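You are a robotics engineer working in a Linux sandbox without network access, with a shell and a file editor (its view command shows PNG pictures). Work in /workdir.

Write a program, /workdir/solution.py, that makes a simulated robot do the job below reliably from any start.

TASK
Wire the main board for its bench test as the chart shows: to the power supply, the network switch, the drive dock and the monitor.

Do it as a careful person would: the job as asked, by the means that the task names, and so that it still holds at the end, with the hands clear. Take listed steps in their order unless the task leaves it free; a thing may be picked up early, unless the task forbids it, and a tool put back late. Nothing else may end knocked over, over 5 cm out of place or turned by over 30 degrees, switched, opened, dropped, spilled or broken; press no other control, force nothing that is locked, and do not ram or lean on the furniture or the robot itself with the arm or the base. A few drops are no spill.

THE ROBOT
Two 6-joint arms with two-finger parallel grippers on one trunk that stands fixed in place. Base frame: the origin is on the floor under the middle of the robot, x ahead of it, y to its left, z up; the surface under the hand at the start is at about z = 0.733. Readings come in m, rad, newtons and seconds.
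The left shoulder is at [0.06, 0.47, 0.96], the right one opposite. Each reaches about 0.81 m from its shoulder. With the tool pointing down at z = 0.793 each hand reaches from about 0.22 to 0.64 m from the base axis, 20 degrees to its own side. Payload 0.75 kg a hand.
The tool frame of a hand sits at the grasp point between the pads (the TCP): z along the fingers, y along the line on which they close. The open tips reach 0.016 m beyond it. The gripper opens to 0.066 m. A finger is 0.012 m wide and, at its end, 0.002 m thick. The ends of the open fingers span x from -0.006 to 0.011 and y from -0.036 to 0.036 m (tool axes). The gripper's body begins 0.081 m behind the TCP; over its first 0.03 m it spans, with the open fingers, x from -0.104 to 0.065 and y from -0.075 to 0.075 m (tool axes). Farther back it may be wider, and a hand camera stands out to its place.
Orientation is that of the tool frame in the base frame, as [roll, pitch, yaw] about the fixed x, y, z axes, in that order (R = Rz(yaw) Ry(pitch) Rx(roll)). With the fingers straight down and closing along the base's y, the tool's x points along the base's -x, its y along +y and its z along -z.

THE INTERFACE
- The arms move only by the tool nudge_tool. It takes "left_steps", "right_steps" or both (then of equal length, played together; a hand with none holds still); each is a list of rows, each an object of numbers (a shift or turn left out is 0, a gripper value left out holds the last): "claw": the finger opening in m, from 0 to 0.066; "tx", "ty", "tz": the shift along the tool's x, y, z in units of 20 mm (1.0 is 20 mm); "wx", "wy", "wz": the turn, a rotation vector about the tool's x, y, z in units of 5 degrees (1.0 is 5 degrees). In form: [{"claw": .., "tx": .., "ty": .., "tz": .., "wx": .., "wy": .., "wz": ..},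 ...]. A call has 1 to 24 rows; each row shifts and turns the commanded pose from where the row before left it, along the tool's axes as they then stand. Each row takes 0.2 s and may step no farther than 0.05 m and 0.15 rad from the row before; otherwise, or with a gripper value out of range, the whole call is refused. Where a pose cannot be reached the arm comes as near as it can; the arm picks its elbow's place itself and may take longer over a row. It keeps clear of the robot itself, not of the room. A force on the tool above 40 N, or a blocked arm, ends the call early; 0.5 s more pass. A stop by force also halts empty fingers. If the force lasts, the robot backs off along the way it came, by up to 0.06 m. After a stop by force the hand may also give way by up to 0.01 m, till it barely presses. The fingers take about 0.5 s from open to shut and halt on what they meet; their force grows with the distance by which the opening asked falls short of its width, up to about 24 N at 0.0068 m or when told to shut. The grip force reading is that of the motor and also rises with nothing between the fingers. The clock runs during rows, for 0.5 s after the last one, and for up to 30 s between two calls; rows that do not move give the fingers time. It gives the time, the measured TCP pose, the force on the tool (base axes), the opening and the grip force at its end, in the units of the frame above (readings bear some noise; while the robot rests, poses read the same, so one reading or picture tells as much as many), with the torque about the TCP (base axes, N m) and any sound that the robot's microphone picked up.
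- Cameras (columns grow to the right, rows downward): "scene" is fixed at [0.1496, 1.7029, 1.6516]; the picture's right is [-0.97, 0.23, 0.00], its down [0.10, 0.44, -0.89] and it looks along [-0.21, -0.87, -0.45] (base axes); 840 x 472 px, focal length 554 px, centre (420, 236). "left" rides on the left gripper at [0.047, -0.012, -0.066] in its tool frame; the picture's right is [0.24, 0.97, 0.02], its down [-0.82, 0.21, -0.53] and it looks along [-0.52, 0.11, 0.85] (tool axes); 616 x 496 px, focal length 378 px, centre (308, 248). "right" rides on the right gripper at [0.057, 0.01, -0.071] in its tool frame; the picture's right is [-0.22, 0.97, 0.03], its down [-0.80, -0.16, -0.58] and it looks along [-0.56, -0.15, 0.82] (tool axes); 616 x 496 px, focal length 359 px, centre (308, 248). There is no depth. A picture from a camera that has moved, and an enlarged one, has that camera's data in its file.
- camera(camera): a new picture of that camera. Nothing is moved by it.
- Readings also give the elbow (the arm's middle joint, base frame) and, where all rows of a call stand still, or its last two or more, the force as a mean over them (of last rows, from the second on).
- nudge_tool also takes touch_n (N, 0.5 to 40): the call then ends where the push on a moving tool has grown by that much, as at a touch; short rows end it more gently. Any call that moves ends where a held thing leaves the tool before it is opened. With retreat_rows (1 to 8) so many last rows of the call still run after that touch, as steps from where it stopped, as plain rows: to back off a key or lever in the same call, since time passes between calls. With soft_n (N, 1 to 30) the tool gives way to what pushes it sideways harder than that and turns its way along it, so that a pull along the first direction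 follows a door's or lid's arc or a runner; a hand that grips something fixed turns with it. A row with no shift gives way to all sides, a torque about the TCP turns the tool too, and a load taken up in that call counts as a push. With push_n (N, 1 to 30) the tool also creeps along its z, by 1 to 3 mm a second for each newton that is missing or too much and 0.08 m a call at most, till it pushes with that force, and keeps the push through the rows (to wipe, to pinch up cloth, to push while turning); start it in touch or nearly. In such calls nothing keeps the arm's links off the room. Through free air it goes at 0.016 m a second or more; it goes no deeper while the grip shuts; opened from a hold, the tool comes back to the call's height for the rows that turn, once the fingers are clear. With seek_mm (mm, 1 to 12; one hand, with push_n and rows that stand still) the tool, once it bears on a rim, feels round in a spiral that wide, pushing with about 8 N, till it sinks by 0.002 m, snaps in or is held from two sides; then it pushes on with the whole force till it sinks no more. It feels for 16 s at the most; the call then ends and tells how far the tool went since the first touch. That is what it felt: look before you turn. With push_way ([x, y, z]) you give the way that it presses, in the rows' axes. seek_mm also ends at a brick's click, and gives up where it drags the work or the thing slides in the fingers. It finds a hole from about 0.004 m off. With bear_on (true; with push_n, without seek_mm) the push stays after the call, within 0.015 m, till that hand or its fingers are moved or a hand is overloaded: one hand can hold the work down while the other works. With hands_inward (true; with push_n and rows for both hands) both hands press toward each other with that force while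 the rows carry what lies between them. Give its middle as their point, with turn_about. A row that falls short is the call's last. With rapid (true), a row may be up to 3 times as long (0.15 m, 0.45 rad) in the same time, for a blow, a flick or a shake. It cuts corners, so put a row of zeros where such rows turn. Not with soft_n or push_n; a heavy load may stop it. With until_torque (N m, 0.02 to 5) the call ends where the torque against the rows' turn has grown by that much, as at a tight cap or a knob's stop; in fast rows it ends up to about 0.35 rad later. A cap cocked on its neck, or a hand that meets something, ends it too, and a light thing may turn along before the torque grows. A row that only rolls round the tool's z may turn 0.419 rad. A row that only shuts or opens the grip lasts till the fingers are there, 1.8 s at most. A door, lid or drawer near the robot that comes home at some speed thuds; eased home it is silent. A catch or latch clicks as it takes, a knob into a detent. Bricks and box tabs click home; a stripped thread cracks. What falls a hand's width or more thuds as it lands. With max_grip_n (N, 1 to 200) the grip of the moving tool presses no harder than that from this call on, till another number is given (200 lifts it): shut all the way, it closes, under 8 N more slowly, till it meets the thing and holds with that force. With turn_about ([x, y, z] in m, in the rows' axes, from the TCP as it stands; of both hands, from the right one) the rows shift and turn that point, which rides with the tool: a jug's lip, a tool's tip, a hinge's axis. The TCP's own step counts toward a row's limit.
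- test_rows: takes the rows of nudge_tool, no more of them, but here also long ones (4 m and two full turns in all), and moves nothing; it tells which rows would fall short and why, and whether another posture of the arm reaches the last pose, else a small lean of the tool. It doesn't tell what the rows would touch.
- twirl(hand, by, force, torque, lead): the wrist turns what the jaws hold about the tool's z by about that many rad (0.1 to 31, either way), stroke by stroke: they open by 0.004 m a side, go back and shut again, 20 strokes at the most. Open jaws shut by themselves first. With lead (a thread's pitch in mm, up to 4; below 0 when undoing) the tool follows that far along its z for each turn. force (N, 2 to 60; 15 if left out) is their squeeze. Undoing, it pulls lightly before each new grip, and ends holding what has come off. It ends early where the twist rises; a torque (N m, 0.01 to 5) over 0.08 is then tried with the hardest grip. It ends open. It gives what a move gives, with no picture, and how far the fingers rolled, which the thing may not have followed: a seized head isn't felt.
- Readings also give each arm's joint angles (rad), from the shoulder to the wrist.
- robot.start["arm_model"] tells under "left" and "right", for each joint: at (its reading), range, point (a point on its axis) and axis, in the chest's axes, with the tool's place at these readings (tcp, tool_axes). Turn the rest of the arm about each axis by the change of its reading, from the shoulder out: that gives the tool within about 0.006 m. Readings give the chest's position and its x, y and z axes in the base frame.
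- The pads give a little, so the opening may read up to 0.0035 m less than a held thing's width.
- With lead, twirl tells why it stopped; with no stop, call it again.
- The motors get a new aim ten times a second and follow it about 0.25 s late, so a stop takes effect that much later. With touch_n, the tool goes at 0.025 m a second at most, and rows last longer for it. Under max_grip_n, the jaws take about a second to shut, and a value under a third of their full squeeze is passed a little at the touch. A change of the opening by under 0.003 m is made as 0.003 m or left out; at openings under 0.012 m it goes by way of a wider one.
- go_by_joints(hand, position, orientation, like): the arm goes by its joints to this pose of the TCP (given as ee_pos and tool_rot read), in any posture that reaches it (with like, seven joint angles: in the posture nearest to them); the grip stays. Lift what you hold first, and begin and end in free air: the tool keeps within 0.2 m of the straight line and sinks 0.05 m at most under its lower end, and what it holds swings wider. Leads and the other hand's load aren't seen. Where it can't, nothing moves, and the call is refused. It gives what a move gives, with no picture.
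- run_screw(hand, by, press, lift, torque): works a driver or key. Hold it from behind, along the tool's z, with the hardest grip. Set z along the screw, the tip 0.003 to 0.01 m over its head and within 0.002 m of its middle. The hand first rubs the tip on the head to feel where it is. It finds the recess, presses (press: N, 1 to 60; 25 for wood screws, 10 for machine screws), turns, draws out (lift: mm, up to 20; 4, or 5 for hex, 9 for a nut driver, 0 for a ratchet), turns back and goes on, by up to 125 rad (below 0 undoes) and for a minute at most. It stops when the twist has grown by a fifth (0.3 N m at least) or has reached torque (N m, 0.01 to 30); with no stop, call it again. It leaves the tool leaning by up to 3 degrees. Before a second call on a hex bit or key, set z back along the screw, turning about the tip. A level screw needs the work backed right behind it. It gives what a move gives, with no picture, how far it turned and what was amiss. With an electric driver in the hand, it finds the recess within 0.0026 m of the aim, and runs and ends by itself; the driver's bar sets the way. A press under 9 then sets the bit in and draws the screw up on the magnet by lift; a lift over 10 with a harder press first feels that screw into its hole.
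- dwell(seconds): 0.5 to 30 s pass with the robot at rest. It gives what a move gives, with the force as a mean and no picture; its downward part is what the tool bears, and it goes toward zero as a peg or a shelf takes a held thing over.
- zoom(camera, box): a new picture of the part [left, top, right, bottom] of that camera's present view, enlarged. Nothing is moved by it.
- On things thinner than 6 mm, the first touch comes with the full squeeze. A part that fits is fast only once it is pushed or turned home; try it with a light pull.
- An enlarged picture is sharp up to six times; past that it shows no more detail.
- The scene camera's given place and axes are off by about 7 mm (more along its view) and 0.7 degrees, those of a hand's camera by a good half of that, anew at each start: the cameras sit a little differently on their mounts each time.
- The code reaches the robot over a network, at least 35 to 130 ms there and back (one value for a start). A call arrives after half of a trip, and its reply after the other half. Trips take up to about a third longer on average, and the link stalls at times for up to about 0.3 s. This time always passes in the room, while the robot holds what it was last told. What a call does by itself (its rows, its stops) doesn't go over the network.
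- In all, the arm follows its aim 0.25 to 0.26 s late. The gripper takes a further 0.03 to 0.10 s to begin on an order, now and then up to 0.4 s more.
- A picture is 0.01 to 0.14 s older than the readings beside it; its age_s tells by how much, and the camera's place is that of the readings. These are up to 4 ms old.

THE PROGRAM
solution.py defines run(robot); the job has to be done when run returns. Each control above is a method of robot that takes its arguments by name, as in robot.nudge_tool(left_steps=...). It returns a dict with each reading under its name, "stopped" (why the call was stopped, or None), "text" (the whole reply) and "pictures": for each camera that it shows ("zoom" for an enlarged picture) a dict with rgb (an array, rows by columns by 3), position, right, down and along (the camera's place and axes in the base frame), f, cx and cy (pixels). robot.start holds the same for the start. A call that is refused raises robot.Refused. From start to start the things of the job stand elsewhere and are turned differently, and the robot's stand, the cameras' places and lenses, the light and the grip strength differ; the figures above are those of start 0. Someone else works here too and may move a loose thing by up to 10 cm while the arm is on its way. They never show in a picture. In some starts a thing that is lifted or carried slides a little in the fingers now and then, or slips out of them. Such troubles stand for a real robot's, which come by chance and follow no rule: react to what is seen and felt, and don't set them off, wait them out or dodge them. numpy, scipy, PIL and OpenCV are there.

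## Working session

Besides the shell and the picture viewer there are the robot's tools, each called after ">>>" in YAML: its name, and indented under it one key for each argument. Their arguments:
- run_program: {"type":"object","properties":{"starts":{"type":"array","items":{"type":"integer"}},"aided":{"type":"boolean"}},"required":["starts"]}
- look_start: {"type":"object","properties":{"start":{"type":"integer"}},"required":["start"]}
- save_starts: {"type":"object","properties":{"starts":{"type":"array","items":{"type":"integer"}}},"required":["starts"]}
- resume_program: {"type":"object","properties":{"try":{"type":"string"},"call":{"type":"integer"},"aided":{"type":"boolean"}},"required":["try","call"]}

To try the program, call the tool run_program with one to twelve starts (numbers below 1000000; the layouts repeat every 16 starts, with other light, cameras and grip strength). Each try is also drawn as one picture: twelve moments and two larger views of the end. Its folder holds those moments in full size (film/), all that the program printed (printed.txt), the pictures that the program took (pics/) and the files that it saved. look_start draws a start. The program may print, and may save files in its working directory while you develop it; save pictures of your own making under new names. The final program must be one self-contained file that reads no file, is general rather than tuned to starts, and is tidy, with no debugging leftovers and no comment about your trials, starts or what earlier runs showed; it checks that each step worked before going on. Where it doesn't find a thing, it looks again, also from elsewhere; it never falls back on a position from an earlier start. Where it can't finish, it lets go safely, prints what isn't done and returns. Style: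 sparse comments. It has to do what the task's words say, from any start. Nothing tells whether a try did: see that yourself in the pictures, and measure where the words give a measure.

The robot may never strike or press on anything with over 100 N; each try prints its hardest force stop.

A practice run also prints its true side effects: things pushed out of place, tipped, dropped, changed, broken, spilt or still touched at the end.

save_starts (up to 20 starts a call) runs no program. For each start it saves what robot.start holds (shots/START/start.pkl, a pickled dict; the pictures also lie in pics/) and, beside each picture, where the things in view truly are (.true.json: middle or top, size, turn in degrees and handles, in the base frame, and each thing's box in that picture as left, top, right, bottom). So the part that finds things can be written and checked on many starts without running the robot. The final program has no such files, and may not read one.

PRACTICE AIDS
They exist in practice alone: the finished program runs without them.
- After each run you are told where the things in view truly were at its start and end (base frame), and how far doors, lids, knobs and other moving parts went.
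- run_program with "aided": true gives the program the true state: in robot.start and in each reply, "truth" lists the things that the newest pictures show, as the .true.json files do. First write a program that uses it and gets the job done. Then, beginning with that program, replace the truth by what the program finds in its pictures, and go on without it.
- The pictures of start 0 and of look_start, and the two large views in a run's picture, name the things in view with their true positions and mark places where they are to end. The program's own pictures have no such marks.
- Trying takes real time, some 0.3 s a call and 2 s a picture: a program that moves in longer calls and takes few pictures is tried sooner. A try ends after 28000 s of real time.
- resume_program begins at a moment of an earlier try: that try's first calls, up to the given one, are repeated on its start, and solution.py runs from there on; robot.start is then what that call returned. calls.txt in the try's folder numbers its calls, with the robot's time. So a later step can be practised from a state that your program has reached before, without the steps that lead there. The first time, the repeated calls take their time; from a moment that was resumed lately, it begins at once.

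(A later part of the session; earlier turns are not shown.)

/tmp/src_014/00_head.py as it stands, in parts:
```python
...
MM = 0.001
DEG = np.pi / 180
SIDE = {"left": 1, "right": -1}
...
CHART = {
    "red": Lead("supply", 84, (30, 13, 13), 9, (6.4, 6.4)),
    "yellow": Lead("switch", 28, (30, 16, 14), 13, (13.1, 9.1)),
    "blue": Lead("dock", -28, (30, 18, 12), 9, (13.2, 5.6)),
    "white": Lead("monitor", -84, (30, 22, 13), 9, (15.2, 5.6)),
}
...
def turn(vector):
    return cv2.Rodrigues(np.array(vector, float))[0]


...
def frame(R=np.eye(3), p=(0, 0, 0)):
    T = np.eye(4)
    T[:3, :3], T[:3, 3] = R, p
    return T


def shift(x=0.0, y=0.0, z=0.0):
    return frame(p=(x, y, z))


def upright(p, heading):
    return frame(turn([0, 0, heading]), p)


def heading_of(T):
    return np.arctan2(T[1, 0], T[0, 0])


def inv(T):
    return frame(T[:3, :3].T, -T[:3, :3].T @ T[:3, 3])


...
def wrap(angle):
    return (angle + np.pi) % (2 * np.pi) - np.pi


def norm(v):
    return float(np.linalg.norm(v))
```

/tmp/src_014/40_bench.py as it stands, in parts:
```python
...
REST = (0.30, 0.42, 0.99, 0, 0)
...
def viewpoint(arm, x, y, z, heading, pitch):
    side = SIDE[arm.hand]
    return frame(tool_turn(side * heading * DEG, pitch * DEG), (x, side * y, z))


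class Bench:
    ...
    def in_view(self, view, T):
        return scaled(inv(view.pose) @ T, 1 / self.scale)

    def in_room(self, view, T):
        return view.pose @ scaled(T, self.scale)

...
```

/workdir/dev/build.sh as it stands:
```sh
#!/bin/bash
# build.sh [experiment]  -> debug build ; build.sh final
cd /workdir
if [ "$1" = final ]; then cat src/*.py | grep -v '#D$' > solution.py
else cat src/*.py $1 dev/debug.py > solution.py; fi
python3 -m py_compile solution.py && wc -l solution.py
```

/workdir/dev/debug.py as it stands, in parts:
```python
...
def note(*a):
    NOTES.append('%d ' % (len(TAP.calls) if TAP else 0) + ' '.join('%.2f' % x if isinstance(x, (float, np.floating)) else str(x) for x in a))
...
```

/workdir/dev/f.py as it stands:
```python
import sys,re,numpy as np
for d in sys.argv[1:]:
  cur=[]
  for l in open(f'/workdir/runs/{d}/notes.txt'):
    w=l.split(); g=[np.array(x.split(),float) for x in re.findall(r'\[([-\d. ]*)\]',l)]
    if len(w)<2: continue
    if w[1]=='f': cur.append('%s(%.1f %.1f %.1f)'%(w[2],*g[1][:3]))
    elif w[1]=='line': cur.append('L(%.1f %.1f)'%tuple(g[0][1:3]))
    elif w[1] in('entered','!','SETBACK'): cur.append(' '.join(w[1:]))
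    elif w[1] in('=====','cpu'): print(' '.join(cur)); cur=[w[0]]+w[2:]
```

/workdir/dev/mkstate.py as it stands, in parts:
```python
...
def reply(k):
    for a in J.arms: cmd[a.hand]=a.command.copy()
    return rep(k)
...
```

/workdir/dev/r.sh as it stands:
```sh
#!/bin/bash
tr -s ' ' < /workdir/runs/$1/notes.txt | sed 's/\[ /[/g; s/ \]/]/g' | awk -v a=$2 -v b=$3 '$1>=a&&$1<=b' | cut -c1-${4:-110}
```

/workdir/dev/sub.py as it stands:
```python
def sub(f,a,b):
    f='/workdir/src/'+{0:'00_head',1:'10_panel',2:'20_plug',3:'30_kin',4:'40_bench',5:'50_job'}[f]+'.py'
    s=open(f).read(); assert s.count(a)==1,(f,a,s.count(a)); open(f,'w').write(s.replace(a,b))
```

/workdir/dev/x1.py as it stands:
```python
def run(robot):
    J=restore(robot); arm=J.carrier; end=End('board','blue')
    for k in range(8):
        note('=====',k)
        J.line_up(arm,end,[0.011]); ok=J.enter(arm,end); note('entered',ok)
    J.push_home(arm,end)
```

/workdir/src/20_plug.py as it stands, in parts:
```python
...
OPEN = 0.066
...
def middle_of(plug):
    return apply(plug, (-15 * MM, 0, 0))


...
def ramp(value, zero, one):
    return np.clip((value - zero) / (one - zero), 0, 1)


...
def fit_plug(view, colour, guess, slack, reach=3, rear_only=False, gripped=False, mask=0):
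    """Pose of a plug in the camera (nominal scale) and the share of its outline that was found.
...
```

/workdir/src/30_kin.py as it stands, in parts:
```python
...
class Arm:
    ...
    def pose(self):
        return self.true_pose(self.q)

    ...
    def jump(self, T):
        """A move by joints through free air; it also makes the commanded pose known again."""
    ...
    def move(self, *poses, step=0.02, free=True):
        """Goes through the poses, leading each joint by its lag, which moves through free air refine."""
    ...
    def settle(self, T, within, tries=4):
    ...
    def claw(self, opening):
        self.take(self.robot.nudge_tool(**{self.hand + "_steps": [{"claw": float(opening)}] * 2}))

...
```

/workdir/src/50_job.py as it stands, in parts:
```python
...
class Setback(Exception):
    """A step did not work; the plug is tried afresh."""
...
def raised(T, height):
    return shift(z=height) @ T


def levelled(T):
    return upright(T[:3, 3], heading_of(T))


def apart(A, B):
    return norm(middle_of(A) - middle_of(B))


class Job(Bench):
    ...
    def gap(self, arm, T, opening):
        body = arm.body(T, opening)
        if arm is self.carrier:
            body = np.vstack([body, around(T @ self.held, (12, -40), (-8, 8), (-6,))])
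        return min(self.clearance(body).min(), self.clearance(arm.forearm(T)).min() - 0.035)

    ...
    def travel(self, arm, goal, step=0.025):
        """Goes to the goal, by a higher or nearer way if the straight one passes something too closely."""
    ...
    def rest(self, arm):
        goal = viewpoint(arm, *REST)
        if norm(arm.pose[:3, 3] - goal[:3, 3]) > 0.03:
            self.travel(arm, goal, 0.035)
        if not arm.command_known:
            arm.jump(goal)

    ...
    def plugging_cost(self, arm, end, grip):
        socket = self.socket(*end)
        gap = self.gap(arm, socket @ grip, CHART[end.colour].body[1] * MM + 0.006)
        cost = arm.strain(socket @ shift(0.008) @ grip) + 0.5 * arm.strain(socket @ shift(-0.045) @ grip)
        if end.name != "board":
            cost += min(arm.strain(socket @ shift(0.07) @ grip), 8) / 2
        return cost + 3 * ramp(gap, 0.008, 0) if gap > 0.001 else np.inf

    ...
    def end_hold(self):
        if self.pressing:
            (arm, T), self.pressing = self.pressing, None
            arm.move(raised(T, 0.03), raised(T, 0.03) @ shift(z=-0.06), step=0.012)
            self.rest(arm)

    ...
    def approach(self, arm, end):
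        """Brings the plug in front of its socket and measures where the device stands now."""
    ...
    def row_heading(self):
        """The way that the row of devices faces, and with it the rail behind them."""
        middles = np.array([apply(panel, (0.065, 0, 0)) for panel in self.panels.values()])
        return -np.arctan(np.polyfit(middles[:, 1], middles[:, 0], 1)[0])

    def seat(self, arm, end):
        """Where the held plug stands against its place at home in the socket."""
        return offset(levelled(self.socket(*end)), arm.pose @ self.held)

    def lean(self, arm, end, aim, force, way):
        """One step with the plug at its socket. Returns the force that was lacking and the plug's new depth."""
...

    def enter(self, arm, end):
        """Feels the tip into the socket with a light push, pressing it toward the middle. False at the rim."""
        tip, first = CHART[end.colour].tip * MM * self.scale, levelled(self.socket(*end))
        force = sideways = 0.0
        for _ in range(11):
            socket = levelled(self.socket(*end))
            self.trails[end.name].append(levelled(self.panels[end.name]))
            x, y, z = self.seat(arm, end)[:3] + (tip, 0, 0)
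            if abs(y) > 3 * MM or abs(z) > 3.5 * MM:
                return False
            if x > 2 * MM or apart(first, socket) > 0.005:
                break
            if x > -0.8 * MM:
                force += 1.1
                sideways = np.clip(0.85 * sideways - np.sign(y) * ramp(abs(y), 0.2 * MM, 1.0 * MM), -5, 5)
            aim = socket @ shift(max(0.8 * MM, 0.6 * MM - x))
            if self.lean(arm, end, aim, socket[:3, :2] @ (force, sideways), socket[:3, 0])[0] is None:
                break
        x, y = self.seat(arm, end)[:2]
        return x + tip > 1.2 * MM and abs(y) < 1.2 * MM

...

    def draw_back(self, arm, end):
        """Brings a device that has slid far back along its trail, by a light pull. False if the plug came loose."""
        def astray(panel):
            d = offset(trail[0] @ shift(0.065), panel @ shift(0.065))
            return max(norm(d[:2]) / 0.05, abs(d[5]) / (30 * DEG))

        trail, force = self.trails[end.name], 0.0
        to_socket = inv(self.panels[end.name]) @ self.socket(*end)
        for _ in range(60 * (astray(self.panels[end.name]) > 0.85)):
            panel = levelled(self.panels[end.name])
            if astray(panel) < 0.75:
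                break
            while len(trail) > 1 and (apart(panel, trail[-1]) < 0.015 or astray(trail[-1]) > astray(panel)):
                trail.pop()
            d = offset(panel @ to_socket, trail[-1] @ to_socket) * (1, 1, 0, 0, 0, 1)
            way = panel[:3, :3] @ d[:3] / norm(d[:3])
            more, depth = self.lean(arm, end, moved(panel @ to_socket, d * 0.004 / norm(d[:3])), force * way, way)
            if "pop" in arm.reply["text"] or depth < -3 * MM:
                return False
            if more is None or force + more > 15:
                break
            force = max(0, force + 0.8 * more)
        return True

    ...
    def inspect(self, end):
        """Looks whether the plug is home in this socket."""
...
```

```bash
cd /workdir && python3 dev/f.py 016_start1
```

```text
0 0 L(0.8 1.3) L(1.1 0.1) 0(-8.5 -0.0 -0.2) 1(-8.3 0.4 -0.2) 2(-7.9 0.7 -0.2) 3(-7.4 0.4 -0.2) 5(-7.1 0.5 -0.2) 6(-7.0 0.5 -0.1) 7(-6.9 0.5 -0.2) 8(-6.5 0.4 -0.2) 9(-6.4 0.4 -0.2) entered True
22 1 L(2.1 0.9) L(-0.5 -0.7) 0(-8.5 0.9 -0.0) 1(-8.0 1.4 -0.0) 3(-7.9 1.1 -0.1) 4(-7.6 0.9 -0.0) 5(-7.6 1.0 -0.1) 6(-7.3 0.6 -0.1) 7(-6.9 0.6 -0.1) 8(-6.6 0.5 -0.1) 9(-6.5 0.4 -0.1) 10(-6.4 0.3 -0.1) entered True
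46 2 L(-0.8 2.4) L(-0.8 0.5) 1(-9.1 -0.1 0.1) 1(-8.2 0.6 0.2) 3(-7.9 1.0 0.2) 4(-7.8 1.0 0.2) 5(-7.7 1.1 0.2) 6(-7.8 1.0 0.2) 7(-7.5 0.8 0.2) 8(-7.4 0.8 0.2) 9(-6.8 0.3 0.2) 10(-6.2 0.0 0.2) entered True
70 3 L(2.1 1.0) L(-0.4 0.7) 1(-8.0 1.4 0.2) 3(-7.9 1.3 0.2) 4(-7.7 1.0 0.1) 5(-7.6 0.9 0.1) 6(-6.9 0.6 0.1) 7(-6.9 0.6 0.0) 8(-6.7 0.5 0.0) 9(-6.5 0.5 0.1) 10(-6.5 0.5 0.1) 12(-6.5 0.5 0.1) 13(-6.3 0.5 0.1) entered True
96 4 L(1.1 -0.1) L(-0.1 -1.5) L(-1.0 -1.6) L(1.4 2.4) L(0.0 0.4) L(0.7 0.3) L(-0.1 -1.6) L(0.2 -1.0) 1(-8.7 0.8 -0.4) 1(-8.2 1.3 -0.3) 3(-8.2 1.2 -0.3) 4(-8.1 1.1 -0.4) 5(-7.8 0.6 -0.3) 6(-7.6 0.5 -0.3) 7(-7.3 0.4 -0.4) 8(-7.1 0.4 -0.4) 9(-6.9 0.4 -0.3) 10(-6.7 0.4 -0.4) 11(-6.5 0.3 -0.4) entered True
134 5 L(0.6 0.4) L(-1.6 0.1) L(-0.1 -0.9) L(-0.5 0.1) 1(-8.8 0.3 0.3) 1(-8.1 1.1 0.0) 3(-7.8 1.0 -0.1) 4(-7.8 0.9 -0.1) 5(-7.7 0.9 -0.1) 6(-7.7 0.8 -0.1) 7(-7.2 0.4 -0.1) 8(-6.8 0.4 -0.0) 9(-6.6 0.4 -0.0) 10(-6.5 0.4 -0.0) 11(-6.4 0.4 -0.0) entered True
164 6 L(0.3 -1.1) L(0.6 -0.5) 1(-9.2 1.7 -0.1) 1(-8.4 1.3 -0.5) 3(-8.3 0.8 -0.4) 3(-7.6 0.8 -0.6) 5(-7.6 0.3 -0.5) 6(-7.6 0.3 -0.5) 7(-7.2 0.3 -0.5) 8(-6.9 0.4 -0.5) 9(-6.6 0.4 -0.6) 10(-6.5 0.4 -0.5) 11(-6.4 0.4 -0.5) entered True
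190 7 L(-0.9 -0.2) L(-0.3 -1.7) L(1.0 1.2) 1(-8.8 0.1 -1.0) 2(-8.6 0.4 -0.9) 2(-8.2 0.5 -0.9) 3(-7.7 0.3 -0.9) 5(-7.6 0.3 -1.0) 6(-7.4 0.4 -1.0) 7(-7.2 0.5 -0.9) 8(-7.0 0.4 -0.7) 9(-6.9 0.4 -0.9) 10(-6.8 0.4 -0.8) 11(-6.8 0.4 -0.8) entered True 3(-6.7 0.4 -0.9) 5(-6.7 0.4 -0.9) 7(-6.7 0.3 -0.9) 9(-6.6 0.3 -0.8) 10(-6.6 0.4 -0.9) 12(-6.6 0.4 -0.9) 14(-6.6 0.4 -0.8) 16(-6.5 0.3 -0.8) 18(-6.5 0.3 -0.8) 20(-6.4 0.3 -0.7) 22(-6.3 0.4 -0.4) 23(-4.3 0.2 -0.5) 24(-3.6 0.3 -0.5) 26(-3.6 0.3 -0.5) ! heard: snap 24(-0.0 0.1 -0.2) 24(0.2 -0.1 0.2)
```

```bash
cd /workdir/dev && python3 - <<'EOF'
from sub import sub
s=open('/workdir/src/50_job.py').read()
a=s.index('    def enter(self'); b=s.index('    def draw_back(self')
s=s[:a]+'''    def centring(self, arm, end, across):
        """Builds up the force across the socket that moves a plug stuck in its mouth to the middle."""
        miss = self.seat(arm, end)[1:3]
        return np.clip(0.9 * across - np.sign(miss) * ramp(abs(miss), 0.1 * MM, 0.8 * MM), (-5, -3), (5, 3))

    def enter(self, arm, end):
        """Feels the tip into the socket with a light push. False if it stays on the rim."""
        tip, first = CHART[end.colour].tip * MM * self.scale, levelled(self.socket(*end))
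        force, across = 0.0, np.zeros(2)
        for _ in range(11):
            socket = levelled(self.socket(*end))
            self.trails[end.name].append(levelled(self.panels[end.name]))
            x, y, z = self.seat(arm, end)[:3] + (tip, 0, 0)
            if abs(y) > 3 * MM or abs(z) > 3.5 * MM:
                return False
            if x > 2.2 * MM or apart(first, socket) > 0.005:
                break
            if x > -0.8 * MM:
                force, across = force + 1.0, self.centring(arm, end, across)
            aim = socket @ shift(max(0.8 * MM, 0.6 * MM - x))
            if self.lean(arm, end, aim, socket[:3, :3] @ (force, *across), socket[:3, 0])[0] is None:
                break
        x, y = self.seat(arm, end)[:2]
        return x + tip > 1.2 * MM and abs(y) < 1.2 * MM

    def push_home(self, arm, end):
        """Pushes until the plug snaps in, following the device if it slides back to the rail."""
        tip, first = CHART[end.colour].tip * MM * self.scale, levelled(self.socket(*end))
        square = self.row_heading()
        force, across, step, snapped = 2.0, np.zeros(2), 0.0015, False
        for _ in range(80):
            socket, start = levelled(self.socket(*end)), arm.pose @ self.held
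            self.trails[end.name].append(levelled(self.panels[end.name]))
            askew = wrap(heading_of(socket) - square)
            steer = np.sign(askew) * ramp(abs(askew), 15 * DEG, 25 * DEG)
            steer *= apart(first, socket) > 0.004 and not self.pressing and not snapped
            aim = socket @ upright((step * (1 - 0.7 * abs(steer)), 0.004 * steer, 0), -0.035 * steer)
            push = socket[:3, :3] @ (force, across[0] + 3 * steer, across[1])
            more, depth = self.lean(arm, end, aim, push, socket[:3, 0])
            if snapped:
                return
            snapped = "snap" in arm.reply["text"]
            if more is None or force + more > 31 or norm(arm.force) > 38:
                break
            progress = apart(start, arm.pose @ self.held)
            stuck = ramp(progress, 1.2 * MM, 0.4 * MM)
            force = max(0, force + 0.8 * more + 1.6 * stuck)
            across = self.centring(arm, end, across) if stuck > 0.5 and depth + tip < 4 * MM else across / 2
            step = min(1.5 * progress + 0.5 * MM, 5 * MM)
        if not snapped and depth < -1.1 * MM:
            raise Setback("the plug did not go home")

'''+s[b:]
open('/workdir/src/50_job.py','w').write(s)
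EOF
sed -i 's/range(8)/range(5)/' x1.py; ./build.sh "dev/state.py dev/x1.py"
```

```text
1709 solution.py
```

>>> resume_program:
  try: "014_start1"
  call: 346

```text
start 1: the program ran to its end; ended at 373 s after 194 calls; force stops 0; side effects: test board is still touched; test blue lead a is still touched; picture: runs/017_start1/film.png
truly, at the start (base frame, m): red lead middle [0.274, 0.239, 0.735]; red plug middle [0.382, 0.298, 0.741], turned -80.0 degrees; red plug middle [0.399, 0.21, 0.741], turned -86.0 degrees; yellow lead middle [0.334, 0.068, 0.739]; yellow plug middle [0.479, 0.12, 0.741], turned -80.0 degrees; yellow plug middle [0.42, 0.012, 0.741], turned -84.0 degrees; blue lead middle [0.282, -0.053, 0.737]; blue plug middle [0.382, -0.047, 0.74], turned -119.0 degrees; blue plug middle [0.402, -0.116, 0.74], turned -91.0 degrees; white lead middle [0.325, -0.256, 0.737]; white plug middle [0.455, -0.277, 0.741], turned -122.0 degrees; white plug middle [0.397, -0.351, 0.741], turned -102.0 degrees; network switch middle [0.608, 0.134, 0.77], turned -107.0 degrees; drive dock middle [0.585, -0.263, 0.793], turned -96.0 degrees; main board test rig middle [0.582, -0.062, 0.761], turned -100.0 degrees; bench power supply middle [0.61, 0.299, 0.796], turned -132.0 degrees
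truly, at the end (base frame, m): red lead middle [0.274, 0.239, 0.735]; red plug middle [0.382, 0.298, 0.741], turned -80.0 degrees; red plug middle [0.399, 0.21, 0.741], turned -86.0 degrees; yellow lead middle [0.397, 0.033, 0.746]; yellow plug middle [0.482, 0.122, 0.741], turned -73.0 degrees; yellow plug middle [0.54, -0.021, 0.777], turned -96.0 degrees; blue lead middle [0.377, -0.058, 0.748]; blue plug middle [0.532, -0.073, 0.777], turned -98.0 degrees; blue plug middle [0.422, -0.144, 0.74], turned -104.0 degrees; white lead middle [0.325, -0.256, 0.737]; white plug middle [0.455, -0.277, 0.741], turned -122.0 degrees; white plug middle [0.397, -0.351, 0.741], turned -102.0 degrees; main board test rig middle [0.61, -0.057, 0.761], turned -97.0 degrees; network switch middle [0.608, 0.134, 0.77], turned -107.0 degrees; drive dock middle [0.585, -0.263, 0.793], turned -96.0 degrees; bench power supply middle [0.61, 0.299, 0.796], turned -132.0 degrees
```

```bash
cd /workdir && python3 dev/f.py 017_start1; cat dev/plan.py | cut -c1-220
```

```text
0 0 L(0.6 0.8) L(-0.2 0.2) 0(-8.6 1.3 -0.0) 1(-8.4 1.3 -0.0) 2(-8.0 1.0 -0.0) 3(-7.6 0.8 -0.1) 4(-7.5 0.8 -0.1) 6(-7.4 0.7 -0.2) 6(-6.9 0.3 -0.1) 7(-6.8 0.3 -0.0) 8(-6.5 0.4 0.0) 9(-6.4 0.4 -0.0) 10(-6.3 0.4 -0.1) entered True
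26 1 L(1.0 -0.2) L(0.1 0.2) L(0.8 0.2) L(0.0 0.1) L(1.3 1.2) L(0.4 -0.5) L(2.6 0.5) L(0.2 -0.4) 1(-9.1 0.4 0.3) 1(-8.1 1.4 -0.0) 2(-7.9 0.9 -0.1) 3(-7.5 0.8 -0.0) 4(-7.4 0.8 -0.1) 5(-7.4 0.7 -0.1) 6(-7.1 0.6 -0.1) 7(-7.0 0.5 -0.1) 8(-6.5 0.4 -0.1) 10(-6.4 0.4 -0.1) 10(-6.2 0.3 -0.1) entered True
64 2 L(0.6 0.5) L(0.8 0.1) L(0.8 1.0) L(-0.2 -0.1) 0(-8.2 1.6 0.3) 2(-8.2 1.6 -0.1) 3(-8.1 0.4 0.0) 3(-7.6 0.6 -0.1) 5(-7.5 0.4 -0.0) 5(-7.5 0.4 -0.0) 6(-7.1 0.4 -0.1) 7(-6.8 0.5 -0.1) 9(-6.7 0.5 -0.1) 9(-6.6 0.5 -0.1) 10(-6.5 0.4 -0.1) entered True
94 3 L(1.4 0.1) L(1.3 -0.4) L(-0.2 0.5) L(0.2 -0.3) L(0.4 0.3) L(0.5 0.3) L(0.8 0.5) L(1.3 -0.2) L(0.8 -0.4) -0(-7.8 1.1 1.1) 2(-7.8 1.2 1.0) 2(-7.8 1.2 -0.4) 3(-7.7 1.2 -0.2) 4(-7.7 1.1 -0.2) 5(-7.6 1.0 -0.2) 6(-7.5 1.0 -0.2) 7(-6.8 0.2 -0.0) 9(-6.4 0.3 -0.1) 10(-6.4 0.3 -0.1) 11(-6.4 0.3 -0.1) entered True
134 4 L(0.7 1.2) L(-1.1 -0.2) L(1.3 0.8) L(-0.3 -0.2) L(0.7 0.4) L(-0.0 -2.0) L(0.3 -1.0) 1(-9.2 -0.6 -1.1) 1(-8.5 0.7 -1.1) 2(-8.4 0.8 -0.9) 3(-8.4 0.8 -0.9) 4(-8.2 0.6 -0.8) 5(-8.2 0.7 -0.8) 6(-7.5 -0.2 -0.9) 7(-7.0 -0.4 -1.0) 8(-6.7 -0.2 -1.0) 9(-6.2 0.0 -1.1) entered True 3(-6.2 -0.0 -1.0) 5(-6.2 0.1 -1.0) 7(-6.1 0.3 -1.0) 9(-6.1 0.3 -0.9) 11(-6.1 0.3 -0.9) 13(-6.0 0.3 -0.8) 15(-6.0 0.3 -0.7) 17(-6.0 0.3 -0.7) 16(-4.8 0.4 0.4) 20(-4.1 0.4 0.3) 18(-2.6 0.4 0.4) ! heard: snap 20(-1.2 0.3 0.4) 19(0.4 0.1 0.5)
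exec(open('lib.py').read())
os.chdir('/workdir')
R=Replay('runs/013_start0')
for k in eval(sys.argv[1]):
    P,plugs=LAY[k][:2]
    if len(P)<5: continue
    J=Job(R); J.panels=dict(P); J.table=min(p['foot_top_z'][0] for p in plugs); J.scale=(P['board'][2,3]-J.table)/.044
    for c in CHART:
        J.allot(c,[J.lying(c,p['centre'],(p['yaw']+90)*DEG)@shift(.022) for p in plugs if p['name'].startswith(c)])
    out=[]
    while end:=J.next_end(5):
        bl=[o for o,T in J.loose.items() if o!=end and J.shifted[o]<3 and J.in_the_way(end,T)>.4]
        e=bl[0] if bl else end
        (J.shifted if bl else J.tries)[e]+=1
        plans=(J.plans_to_clear if bl else J.plans_to_plug)(e,J.loose[e])
        c,g,place=min(plans,key=lambda p:p[0],default=(np.inf,None,None))
        if c==np.inf: out.append(f'{e.colour[0]}{e.name[:2]}:FAIL'); J.tries[e]+=2; continue
        out.append(f"{'clr-' if bl else ''}{e.colour[0]}{e.name[:2]}:{g.arm.hand[0].upper()}{np.arccos(-g.grip[2,2])/DEG:.0f}/{c:.0f}"+('' if place is None else '>(%.0f,%.0f)'%tuple((place-J.loose[e])[:2,3]/MM)))
        if place is None: J.plugged.add(e); J.loose.pop(e)
        else: J.loose[e]=place; J.shifted[e]+=not bl
    print(k,' '.join(out))
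```

```bash
cd /workdir && dev/r.sh 017_start1 94 112 90
```

```text
94 f 10 [-10 -6 2] 0.90 11 [-6.5 0.4 -0.1 0. 0.2] dev [18.9 7.6 -1.7] slip -0.29 side -3.7
94 entered True
94 ===== 3
96 in hand 0.82 [0. 0. -0. 0.1 -0. 0.]
96 line 0.82 12 [-11.4 1.4 0.1 0.3 -0.1 -0.1]
98 moved in hand 0.81 [-1.2 -0. -0. -0. -0. -0.3]
98 line 0.81 11 [-2.1 1.3 -0.4 -0. 0.1 0.1]
100 in hand 0.84 [-0.1 -0. 0.1 -0.2 0. -0.1]
100 line 0.84 12 [-10.9 -0.2 0.5 0.1 0.1 -0.2]
102 moved in hand 0.79 [-1.5 -0. -0. -0. -0. -0.2]
102 line 0.79 11 [-2. 0.2 -0.3 0.2 -0.1 -0.1]
104 in hand 0.84 [0.1 -0. -0.1 0. -0.1 0.]
104 line 0.84 12 [-11.4 0.4 0.3 -0.1 0.1 0.2]
106 moved in hand 0.83 [-1.2 -0. -0. -0. -0. -0.2]
106 line 0.83 11 [-3.1 0.5 0.3 0.2 -0.2 0.]
108 in hand 0.84 [-0. 0. -0. -0. 0.1 0.]
108 line 0.84 12 [-10.3 0.8 0.5 -0.1 -0.1 -0.]
110 line 0.92 11 [-4.4 1.3 -0.2 -0. 0.1 0.2]
112 line 0.92 11 [-3.9 0.8 -0.4 0.1 -0.1 0.2]
```

```bash
cd /workdir/dev && python3 - <<'EOF'
from sub import sub
sub(5,"apart(now, self.held) > 0.0012","apart(now, self.held) > 0.002")
sub(5,'''def apart(A, B):
    return norm(middle_of(A) - middle_of(B))
''','''def apart(A, B):
    return norm(middle_of(A) - middle_of(B))


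def spin(angle):
    return frame(turn([angle, 0, 0]))


def unspun(held):
    """A held plug's frame, turned about its axis so that y lies along the line on which the fingers close."""
    return held @ spin(np.arctan2(held[1, 2], held[1, 1]))
''')
sub(5,'''        T, quality = fit_plug(view, colour, self.in_view(view, arm.pose @ self.held), slack, 3, rear_only, True)
        self.quality = quality  #D
        return inv(arm.pose) @ self.in_room(view, T) if quality > 0.4 else None
''','''        guess = unspun(self.held) if colour == "red" else self.held
        T, quality = fit_plug(view, colour, self.in_view(view, arm.pose @ guess), slack, 3, rear_only, True)
        self.quality = quality  #D
        return inv(arm.pose) @ self.in_room(view, T) @ inv(guess) @ self.held if quality > 0.4 else None
''')
sub(5,'''    def lying(self, colour, point, heading):''','''    def best_spin(self, arm, end, grip):
        """The round plug goes in any way round, so the hand may lean to its own side. Returns cost and angle."""
        angles = -SIDE[arm.hand] * np.arange(0, 46 if end.colour == "red" else 1, 15) * DEG
        return min((self.plugging_cost(arm, end, spin(angle) @ grip) + abs(angle), angle) for angle in angles)

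    def lying(self, colour, point, heading):''')
sub(5,"plans = [(g.cost + self.plugging_cost(g.arm, end, g.squared), g, None) for g in grasps]","plans = [(g.cost + self.best_spin(g.arm, end, g.squared)[0], g, None) for g in grasps]")
sub(5,"finals = [(self.plugging_cost(arm, end, grip), arm, grip)","finals = [(self.best_spin(arm, end, grip)[0], arm, grip)")
sub(5,'''        if not started:
            self.approach(arm, end)
''','''        if not started:
            self.held = self.held @ spin(-self.best_spin(arm, end, inv(self.held))[1])
            self.approach(arm, end)
''')
sub(5,'''        arm.settle(place @ inv(self.held), 1.5 * MM, 2)
        self.let_go(arm)

    def let_go(self, arm):
        arm.claw(min(OPEN, arm.width + 0.011))
''','''        arm.settle(place @ inv(self.held), 1.5 * MM, 2)
        self.let_go(arm, 0.028 if self.gap(arm, arm.pose, arm.width + 0.028) > 0.002 else 0.011)

    def let_go(self, arm, play=0.011):
        arm.claw(min(OPEN, arm.width + play))
''')
sub(5,'''                self.end_hold()
                places =''','''                self.end_hold()
                self.held = unspun(self.held)
                places =''')
sub(5,'''    def rest(self, arm):
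        goal = viewpoint(arm, *REST)
        if norm(arm.pose[:3, 3] - goal[:3, 3]) > 0.03:
            self.travel(arm, goal, 0.035)
        if not arm.command_known:
            arm.jump(goal)
''','''    def rest(self, arm):
        goal = viewpoint(arm, *REST)
        if norm(arm.pose[:3, 3] - goal[:3, 3]) > 0.03:
            self.travel(arm, goal, 0.035)
        if not arm.command_known:
            with suppress(arm.robot.Refused):
                arm.jump(goal)
''')
sub(5,'''            arm.move(raised(T, 0.03), raised(T, 0.03) @ shift(z=-0.06), step=0.012)
            self.rest(arm)
''','''            arm.move(raised(T, 0.03), raised(T, 0.03) @ shift(z=-0.06), step=0.012)
            with suppress(Setback):
                self.rest(arm)
''')
sub(5,'''                self.inspect(end)
''','''                try:
                    self.inspect(end)
                except Setback as setback:
                    print(f"Not checked: the {end.colour} plug at the {end.name}, because {setback}.")
''')
sub(5,'''raise Setback(f"the {end.name} could not be checked")''','''raise Setback(f"the {end.name} was not seen")''')
sub(5,'''        print("Stopped:", trouble)
    for arm in job.arms:
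        job.rest(arm)
''','''        print("Stopped:", trouble)
    for arm in job.arms:
        with suppress(Setback, robot.Refused):
            job.rest(arm)
''')
sub(5,'''        except Setback as setback:
            note("SETBACK", setback)  #D
''','''        except (Setback, self.refused):
            note("SETBACK", traceback.format_exc().splitlines()[-1].split(": ", 1)[-1])  #D
''')
sub(5,'''        self.loose = {}  #''','''        self.refused = robot.Refused
        self.loose = {}  #''')
sub(0,'''from collections import Counter, namedtuple
''','''from collections import Counter, namedtuple
from contextlib import suppress
''')
EOF
python3 plan.py 'range(16)' | cut -c1-230; ./build.sh
```

```text
0 rsu:L20/1 wmo:R20/1 ysw:L30/1 clr-bdo:R20/3>(0,-24) bbo:R20/0 ybo:R40/6 rbo:L25/0 clr-wbo:R15/3>(-25,-48) bdo:R20/0 wbo:R15/0
1 ybo:R35/2 bbo:R20/0 rsu:L30/0 wmo:R20/2 ysw:L20/0 rbo:L20/0 clr-wbo:R20/2>(-25,-24) bdo:R20/0 wbo:R20/0
2 ybo:L25/0 ysw:L20/0 bbo:R30/2 bdo:R20/0 rbo:L20/0 rsu:L30/0 wbo:R10/2 wmo:R20/2
3 ybo:L20/0 ysw:L20/0 bbo:R25/0 wmo:R20/0 rbo:L20/0 rsu:L25/2 clr-wbo:R35/11>(0,-84) bdo:R20/0 wbo:R20/3
4 ysw:L25/0 bbo:R20/0 ybo:R25/0 rbo:L20/1 rsu:L30/1 wmo:R20/1 clr-wbo:R15/5>(-25,-12) bdo:R20/0 wbo:R15/0
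5 ybo:L20/0 ysw:L20/0 rbo:L10/1 rsu:L30/2 wmo:R20/0 bbo:R15/1 bdo:R20/0 wbo:R20/0
6 ysw:L20/0 bbo:R20/0 ybo:L25/0 rbo:L15/1 rsu:L15/2 wmo:R20/2 clr-wbo:R10/5>(0,-72) bdo:R20/0 wbo:R10/0
7 bbo:R40/3 bdo:R20/0 rsu:L30/1 ysw:L20/0 wbo:R25/0 wmo:R20/2 ybo:L25/1 rbo:L20/0
8 ybo:L20/0 bbo:L30/0 bdo:R35/6 rsu:L15/3 wbo:R20/10>(5,94) wbo:L40/5 wmo:R30/0 ysw:L20/0 rbo:L10/0
9 bdo:R20/0 bbo:L20/0 ybo:L20/0 rsu:L35/7 wbo:R25/0 wmo:R20/1 clr-rbo:L15/7>(0,-24) ysw:L15/0 rbo:L15/0
10 ybo:R35/2 bbo:R20/0 rsu:L15/2 wmo:R20/2 ysw:L20/0 rbo:L15/0 clr-wbo:R15/3>(0,-48) bdo:R20/0 wbo:R15/0
11 ybo:L20/0 bbo:L30/2 bdo:R20/0 rsu:L35/6 wbo:R25/0 wmo:R20/2 clr-rbo:L5/4>(0,36) ysw:L15/0 rbo:L5/1
1719 solution.py
```

>>> run_program:
  starts: [2,3,4,5,7,8]
  aided: true

```text
start 2: the program ran to its end; ended at 1463 s after 1381 calls; force stops 1, the hardest at 40 N; side effects: none; picture: runs/018_start2/film.png
truly, at the start (base frame, m): red lead middle [0.303, 0.309, 0.739]; red plug middle [0.389, 0.409, 0.743], turned -54.0 degrees; red plug middle [0.428, 0.318, 0.743], turned -69.0 degrees; yellow lead middle [0.346, 0.169, 0.739]; yellow plug middle [0.477, 0.196, 0.743], turned -78.0 degrees; yellow plug middle [0.45, 0.13, 0.743], turned -86.0 degrees; blue lead middle [0.354, -0.089, 0.739]; blue plug middle [0.447, -0.084, 0.742], turned -144.0 degrees; blue plug middle [0.465, -0.193, 0.742], turned -119.0 degrees; white lead middle [0.266, -0.355, 0.738]; white plug middle [0.334, -0.239, 0.743], turned -51.0 degrees; white plug middle [0.381, -0.326, 0.743], turned -39.0 degrees; network switch middle [0.57, 0.248, 0.773], turned -89.0 degrees; drive dock middle [0.602, -0.176, 0.798], turned -87.0 degrees; main board test rig middle [0.586, 0.019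, 0.764], turned -90.0 degrees; test monitor middle [0.608, -0.311, 0.837], turned -87.0 degrees
truly, at the end (base frame, m): red lead middle [0.396, 0.252, 0.757]; red plug middle [0.445, 0.378, 0.743], turned -170.0 degrees; red plug middle [0.51, 0.102, 0.78], turned -94.0 degrees; yellow lead middle [0.356, 0.121, 0.749]; yellow plug middle [0.389, 0.287, 0.745], turned -43.0 degrees; yellow plug middle [0.511, 0.046, 0.78], turned -92.0 degrees; blue lead middle [0.406, -0.112, 0.756]; blue plug middle [0.509, -0.009, 0.78], turned -91.0 degrees; white lead middle [0.382, -0.186, 0.751]; white plug middle [0.366, 0.012, 0.746], turned -44.0 degrees; white plug middle [0.531, -0.313, 0.78], turned -88.0 degrees; bench power supply middle [0.525, 0.41, 0.8], turned -126.0 degrees; wireless card middle [0.462, 0.599, 0.749], turned -87.0 degrees; network switch middle [0.57, 0.248, 0.773], turned -89.0 degrees; test monitor middle [0.61, -0.31, 0.837], turned -87.0 degrees; clock coin cell middle [0.527, 0.607, 0.749], turned -87.0 degrees
Not done: the yellow lead is not plugged into the switch.
Not done: the red lead is not plugged into the supply.
Not done: the white lead is not plugged into the board.

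start 3: the program ran to its end; ended at 1961 s after 1839 calls; force stops 2, the hardest at 40 N; side effects: none; picture: runs/018_start3/film.png
truly, at the start (base frame, m): red lead middle [0.316, 0.214, 0.745]; red plug middle [0.352, 0.298, 0.748], turned -55.0 degrees; red plug middle [0.419, 0.307, 0.748], turned -46.0 degrees; yellow lead middle [0.293, 0.061, 0.745]; yellow plug middle [0.406, 0.116, 0.749], turned -85.0 degrees; yellow plug middle [0.418, 0.007, 0.749], turned -96.0 degrees; blue lead middle [0.319, -0.148, 0.746]; blue plug middle [0.406, -0.09, 0.748], turned -77.0 degrees; blue plug middle [0.439, -0.127, 0.75], turned -88.0 degrees; white lead middle [0.346, -0.119, 0.746]; white plug middle [0.478, -0.125, 0.748], turned -144.0 degrees; white plug middle [0.409, -0.236, 0.748], turned -115.0 degrees; network switch middle [0.554, 0.242, 0.778], turned -86.0 degrees; bench power supply middle [0.474, 0.413, 0.804], turned -91.0 degrees; drive dock middle [0.559, -0.153, 0.801], turned -87.0 degrees; main board test rig middle [0.555, 0.038, 0.769], turned -81.0 degrees
truly, at the end (base frame, m): red lead middle [0.298, 0.245, 0.765]; red plug middle [0.309, 0.365, 0.748], turned -135.0 degrees; red plug middle [0.463, 0.175, 0.784], turned -101.0 degrees; yellow lead middle [0.354, 0.208, 0.763]; yellow plug middle [0.482, 0.258, 0.785], turned -94.0 degrees; yellow plug middle [0.455, 0.124, 0.785], turned -102.0 degrees; blue lead middle [0.379, -0.061, 0.762]; blue plug middle [0.443, 0.07, 0.784], turned -96.0 degrees; blue plug middle [0.507, -0.144, 0.785], turned -94.0 degrees; white lead middle [0.392, -0.157, 0.756]; white plug middle [0.388, 0.014, 0.753], turned -98.0 degrees; white plug middle [0.529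, -0.302, 0.785], turned -92.0 degrees; bench power supply middle [0.474, 0.413, 0.804], turned -91.0 degrees; network switch middle [0.556, 0.252, 0.778], turned -95.0 degrees; test monitor middle [0.606, -0.301, 0.839], turned -88.0 degrees; drive dock middle [0.584, -0.147, 0.801], turned -92.0 degrees
Not done: the red lead is not plugged into the supply.
Not done: the white lead is not plugged into the board.

start 4: the program ran to its end; ended at 2131 s after 1879 calls; force stops 1, the hardest at 40 N; side effects: none; picture: runs/018_start4/film.png
truly, at the start (base frame, m): red lead middle [0.322, 0.199, 0.746]; red plug middle [0.448, 0.246, 0.75], turned -91.0 degrees; red plug middle [0.43, 0.168, 0.75], turned -73.0 degrees; yellow lead middle [0.314, -0.029, 0.746]; yellow plug middle [0.398, 0.067, 0.75], turned -61.0 degrees; yellow plug middle [0.44, -0.011, 0.751], turned -59.0 degrees; blue lead middle [0.358, -0.055, 0.747]; blue plug middle [0.487, -0.105, 0.749], turned -127.0 degrees; blue plug middle [0.4, -0.166, 0.749], turned -135.0 degrees; white lead middle [0.364, -0.338, 0.746]; white plug middle [0.458, -0.243, 0.75], turned -65.0 degrees; white plug middle [0.474, -0.319, 0.75], turned -55.0 degrees; drive dock middle [0.599, -0.296, 0.804], turned -92.0 degrees; test monitor middle [0.588, -0.434, 0.843], turned -88.0 degrees; main board test rig middle [0.607, -0.096, 0.771], turned -89.0 degrees; network switch middle [0.59, 0.114, 0.78], turned -87.0 degrees
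truly, at the end (base frame, m): red lead middle [0.362, 0.057, 0.761]; red plug middle [0.517, -0.004, 0.787], turned 92.0 degrees; yellow lead middle [0.416, -0.018, 0.762]; yellow plug middle [0.526, 0.089, 0.787], turned -78.0 degrees; yellow plug middle [0.519, -0.061, 0.787], turned -83.0 degrees; blue lead middle [0.415, -0.185, 0.768]; blue plug middle [0.524, -0.113, 0.786], turned -87.0 degrees; blue plug middle [0.527, -0.289, 0.787], turned -96.0 degrees; white lead middle [0.421, -0.289, 0.762]; white plug middle [0.528, -0.168, 0.788], turned -87.0 degrees; white plug middle [0.522, -0.411, 0.787], turned -98.0 degrees; bench power supply middle [0.54, 0.279, 0.807], turned -37.0 degrees; green memory card middle [0.507, 0.564, 0.756], turned -90.0 degrees; test monitor middle [0.6, -0.422, 0.843], turned -98.0 degrees; drive dock middle [0.606, -0.294, 0.804], turned -93.0 degrees; green memory card middle [0.507, 0.664, 0.756], turned -90.0 degrees
Not done: the yellow lead is not plugged into the board.
Not done: the red lead is not plugged into the supply.

start 5: the program ran to its end; ended at 1380 s after 1437 calls; force stops 1, the hardest at 40 N; side effects: none; picture: runs/018_start5/film.png
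truly, at the start (base frame, m): red lead middle [0.259, 0.346, 0.739]; red plug middle [0.394, 0.38, 0.742], turned -87.0 degrees; red plug middle [0.357, 0.302, 0.742], turned -92.0 degrees; yellow lead middle [0.301, 0.212, 0.739]; yellow plug middle [0.383, 0.142, 0.743], turned -169.0 degrees; yellow plug middle [0.369, 0.11, 0.743], turned -123.0 degrees; blue lead middle [0.301, -0.183, 0.741]; blue plug middle [0.357, -0.127, 0.742], turned -45.0 degrees; blue plug middle [0.439, -0.125, 0.742], turned -48.0 degrees; white lead middle [0.261, -0.248, 0.739]; white plug middle [0.376, -0.28, 0.742], turned -120.0 degrees; white plug middle [0.351, -0.333, 0.742], turned -119.0 degrees; drive dock middle [0.57, -0.173, 0.798], turned -84.0 degrees; main board test rig middle [0.545, 0.024, 0.764], turned -81.0 degrees; test monitor middle [0.583, -0.317, 0.838], turned -87.0 degrees; network switch middle [0.554, 0.232, 0.773], turned -87.0 degrees
truly, at the end (base frame, m): red lead middle [0.372, 0.2, 0.76]; red plug middle [0.463, 0.348, 0.78], turned -76.0 degrees; red plug middle [0.483, 0.097, 0.78], turned -89.0 degrees; yellow lead middle [0.368, 0.126, 0.757]; yellow plug middle [0.478, 0.227, 0.781], turned -87.0 degrees; yellow plug middle [0.487, 0.041, 0.781], turned -89.0 degrees; blue lead middle [0.385, -0.074, 0.755]; blue plug middle [0.488, -0.015, 0.781], turned -86.0 degrees; blue plug middle [0.497, -0.174, 0.78], turned -87.0 degrees; white lead middle [0.367, -0.237, 0.75]; white plug middle [0.427, -0.076, 0.744], turned -48.0 degrees; white plug middle [0.504, -0.321, 0.781], turned -87.0 degrees; bench power supply middle [0.536, 0.366, 0.801], turned -77.0 degrees; clock coin cell middle [0.495, 0.6, 0.749], turned -87.0 degrees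; test monitor middle [0.585, -0.317, 0.838], turned -87.0 degrees; green memory card middle [0.426, 0.671, 0.748], turned -87.0 degrees
Not done: the white lead is not plugged into the board.

start 7: the program ran to its end; ended at 4212 s after 4071 calls; force stops 1, the hardest at 40 N; side effects: none; picture: runs/018_start7/film.png
truly, at the start (base frame, m): red lead middle [0.268, 0.197, 0.729]; red plug middle [0.391, 0.221, 0.734], turned -100.0 degrees; red plug middle [0.376, 0.133, 0.734], turned -99.0 degrees; yellow lead middle [0.381, 0.261, 0.731]; yellow plug middle [0.484, 0.197, 0.734], turned -158.0 degrees; yellow plug middle [0.435, 0.158, 0.734], turned -153.0 degrees; blue lead middle [0.303, -0.092, 0.73]; blue plug middle [0.414, -0.122, 0.733], turned -125.0 degrees; blue plug middle [0.378, -0.203, 0.733], turned -131.0 degrees; white lead middle [0.356, -0.294, 0.73]; white plug middle [0.493, -0.299, 0.734], turned -117.0 degrees; white plug middle [0.439, -0.358, 0.734], turned -94.0 degrees; drive dock middle [0.556, -0.17, 0.786], turned -93.0 degrees; network switch middle [0.593, 0.225, 0.763], turned -82.0 degrees; test monitor middle [0.601, -0.335, 0.824], turned -92.0 degrees; main board test rig middle [0.601, 0.009, 0.754], turned -95.0 degrees
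truly, at the end (base frame, m): red lead middle [0.4, 0.164, 0.745]; red plug middle [0.543, 0.097, 0.769], turned -93.0 degrees; yellow lead middle [0.407, 0.076, 0.748]; yellow plug middle [0.488, 0.178, 0.77], turned -71.0 degrees; yellow plug middle [0.543, 0.045, 0.77], turned -94.0 degrees; blue lead middle [0.416, -0.089, 0.746]; blue plug middle [0.54, -0.009, 0.77], turned -89.0 degrees; blue plug middle [0.515, -0.178, 0.769], turned -91.0 degrees; white lead middle [0.411, -0.228, 0.741]; white plug middle [0.498, -0.082, 0.735], turned -61.0 degrees; white plug middle [0.53, -0.332, 0.77], turned -95.0 degrees; bench power supply middle [0.597, 0.367, 0.789], turned -63.0 degrees; test monitor middle [0.606, -0.335, 0.824], turned -92.0 degrees; network switch middle [0.56, 0.203, 0.763], turned -70.0 degrees; drive dock middle [0.591, -0.178, 0.786], turned -90.0 degrees
Not done: the yellow lead is not plugged into the switch.
Not done: the red lead is not plugged into the supply.
Not done: the white lead is not plugged into the board.

start 8: the program ran to its end; ended at 1124 s after 1175 calls; force stops 1, the hardest at 40 N; side effects: test supply was pushed out of place; picture: runs/018_start8/film.png
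truly, at the start (base frame, m): red lead middle [0.303, 0.374, 0.74]; red plug middle [0.422, 0.441, 0.744], turned -73.0 degrees; red plug middle [0.413, 0.324, 0.744], turned -103.0 degrees; yellow lead middle [0.375, 0.204, 0.74]; yellow plug middle [0.47, 0.283, 0.744], turned -65.0 degrees; yellow plug middle [0.508, 0.177, 0.744], turned -88.0 degrees; blue lead middle [0.363, 0.028, 0.74]; blue plug middle [0.507, -0.003, 0.743], turned -128.0 degrees; blue plug middle [0.422, -0.052, 0.743], turned -103.0 degrees; white lead middle [0.422, -0.245, 0.74]; white plug middle [0.421, -0.101, 0.744], turned -26.0 degrees; white plug middle [0.537, -0.185, 0.744], turned -26.0 degrees; network switch middle [0.58, 0.325, 0.773], turned -74.0 degrees; bench power supply middle [0.539, 0.507, 0.799], turned -81.0 degrees; drive dock middle [0.663, -0.056, 0.797], turned -85.0 degrees; main board test rig middle [0.608, 0.129, 0.764], turned -79.0 degrees
truly, at the end (base frame, m): red lead middle [0.536, 0.474, 0.782]; red plug middle [0.59, 0.661, 0.781], turned -116.0 degrees; red plug middle [0.554, 0.264, 0.78], turned -116.0 degrees; yellow lead middle [0.427, 0.285, 0.758]; yellow plug middle [0.546, 0.336, 0.78], turned -81.0 degrees; yellow plug middle [0.537, 0.212, 0.78], turned -112.0 degrees; blue lead middle [0.454, 0.042, 0.756]; blue plug middle [0.516, 0.163, 0.78], turned -110.0 degrees; blue plug middle [0.589, -0.063, 0.779], turned -84.0 degrees; white lead middle [0.434, -0.228, 0.749]; white plug middle [0.42, -0.099, 0.744], turned -38.0 degrees; white plug middle [0.606, -0.215, 0.78], turned -85.0 degrees; network switch middle [0.619, 0.348, 0.773], turned -81.0 degrees; bench power supply middle [0.648, 0.611, 0.799], turned -135.0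 degrees
Not checked: the blue plug at the board, because the board was not found.
Not checked: the yellow plug at the board, because the board was not found.
Not checked: the red plug at the board, because the board was not found.
Not checked: the blue plug at the board, because the board was not found.
Not checked: the yellow plug at the board, because the board was not found.
Not checked: the red plug at the board, because the board was not found.
Not checked: the blue plug at the board, because the board was not found.
Not checked: the yellow plug at the board, because the board was not found.
Not checked: the red plug at the board, because the board was not found.
Not done: the red lead is not plugged into the supply.
Not done: the white lead is not plugged into the board.
```

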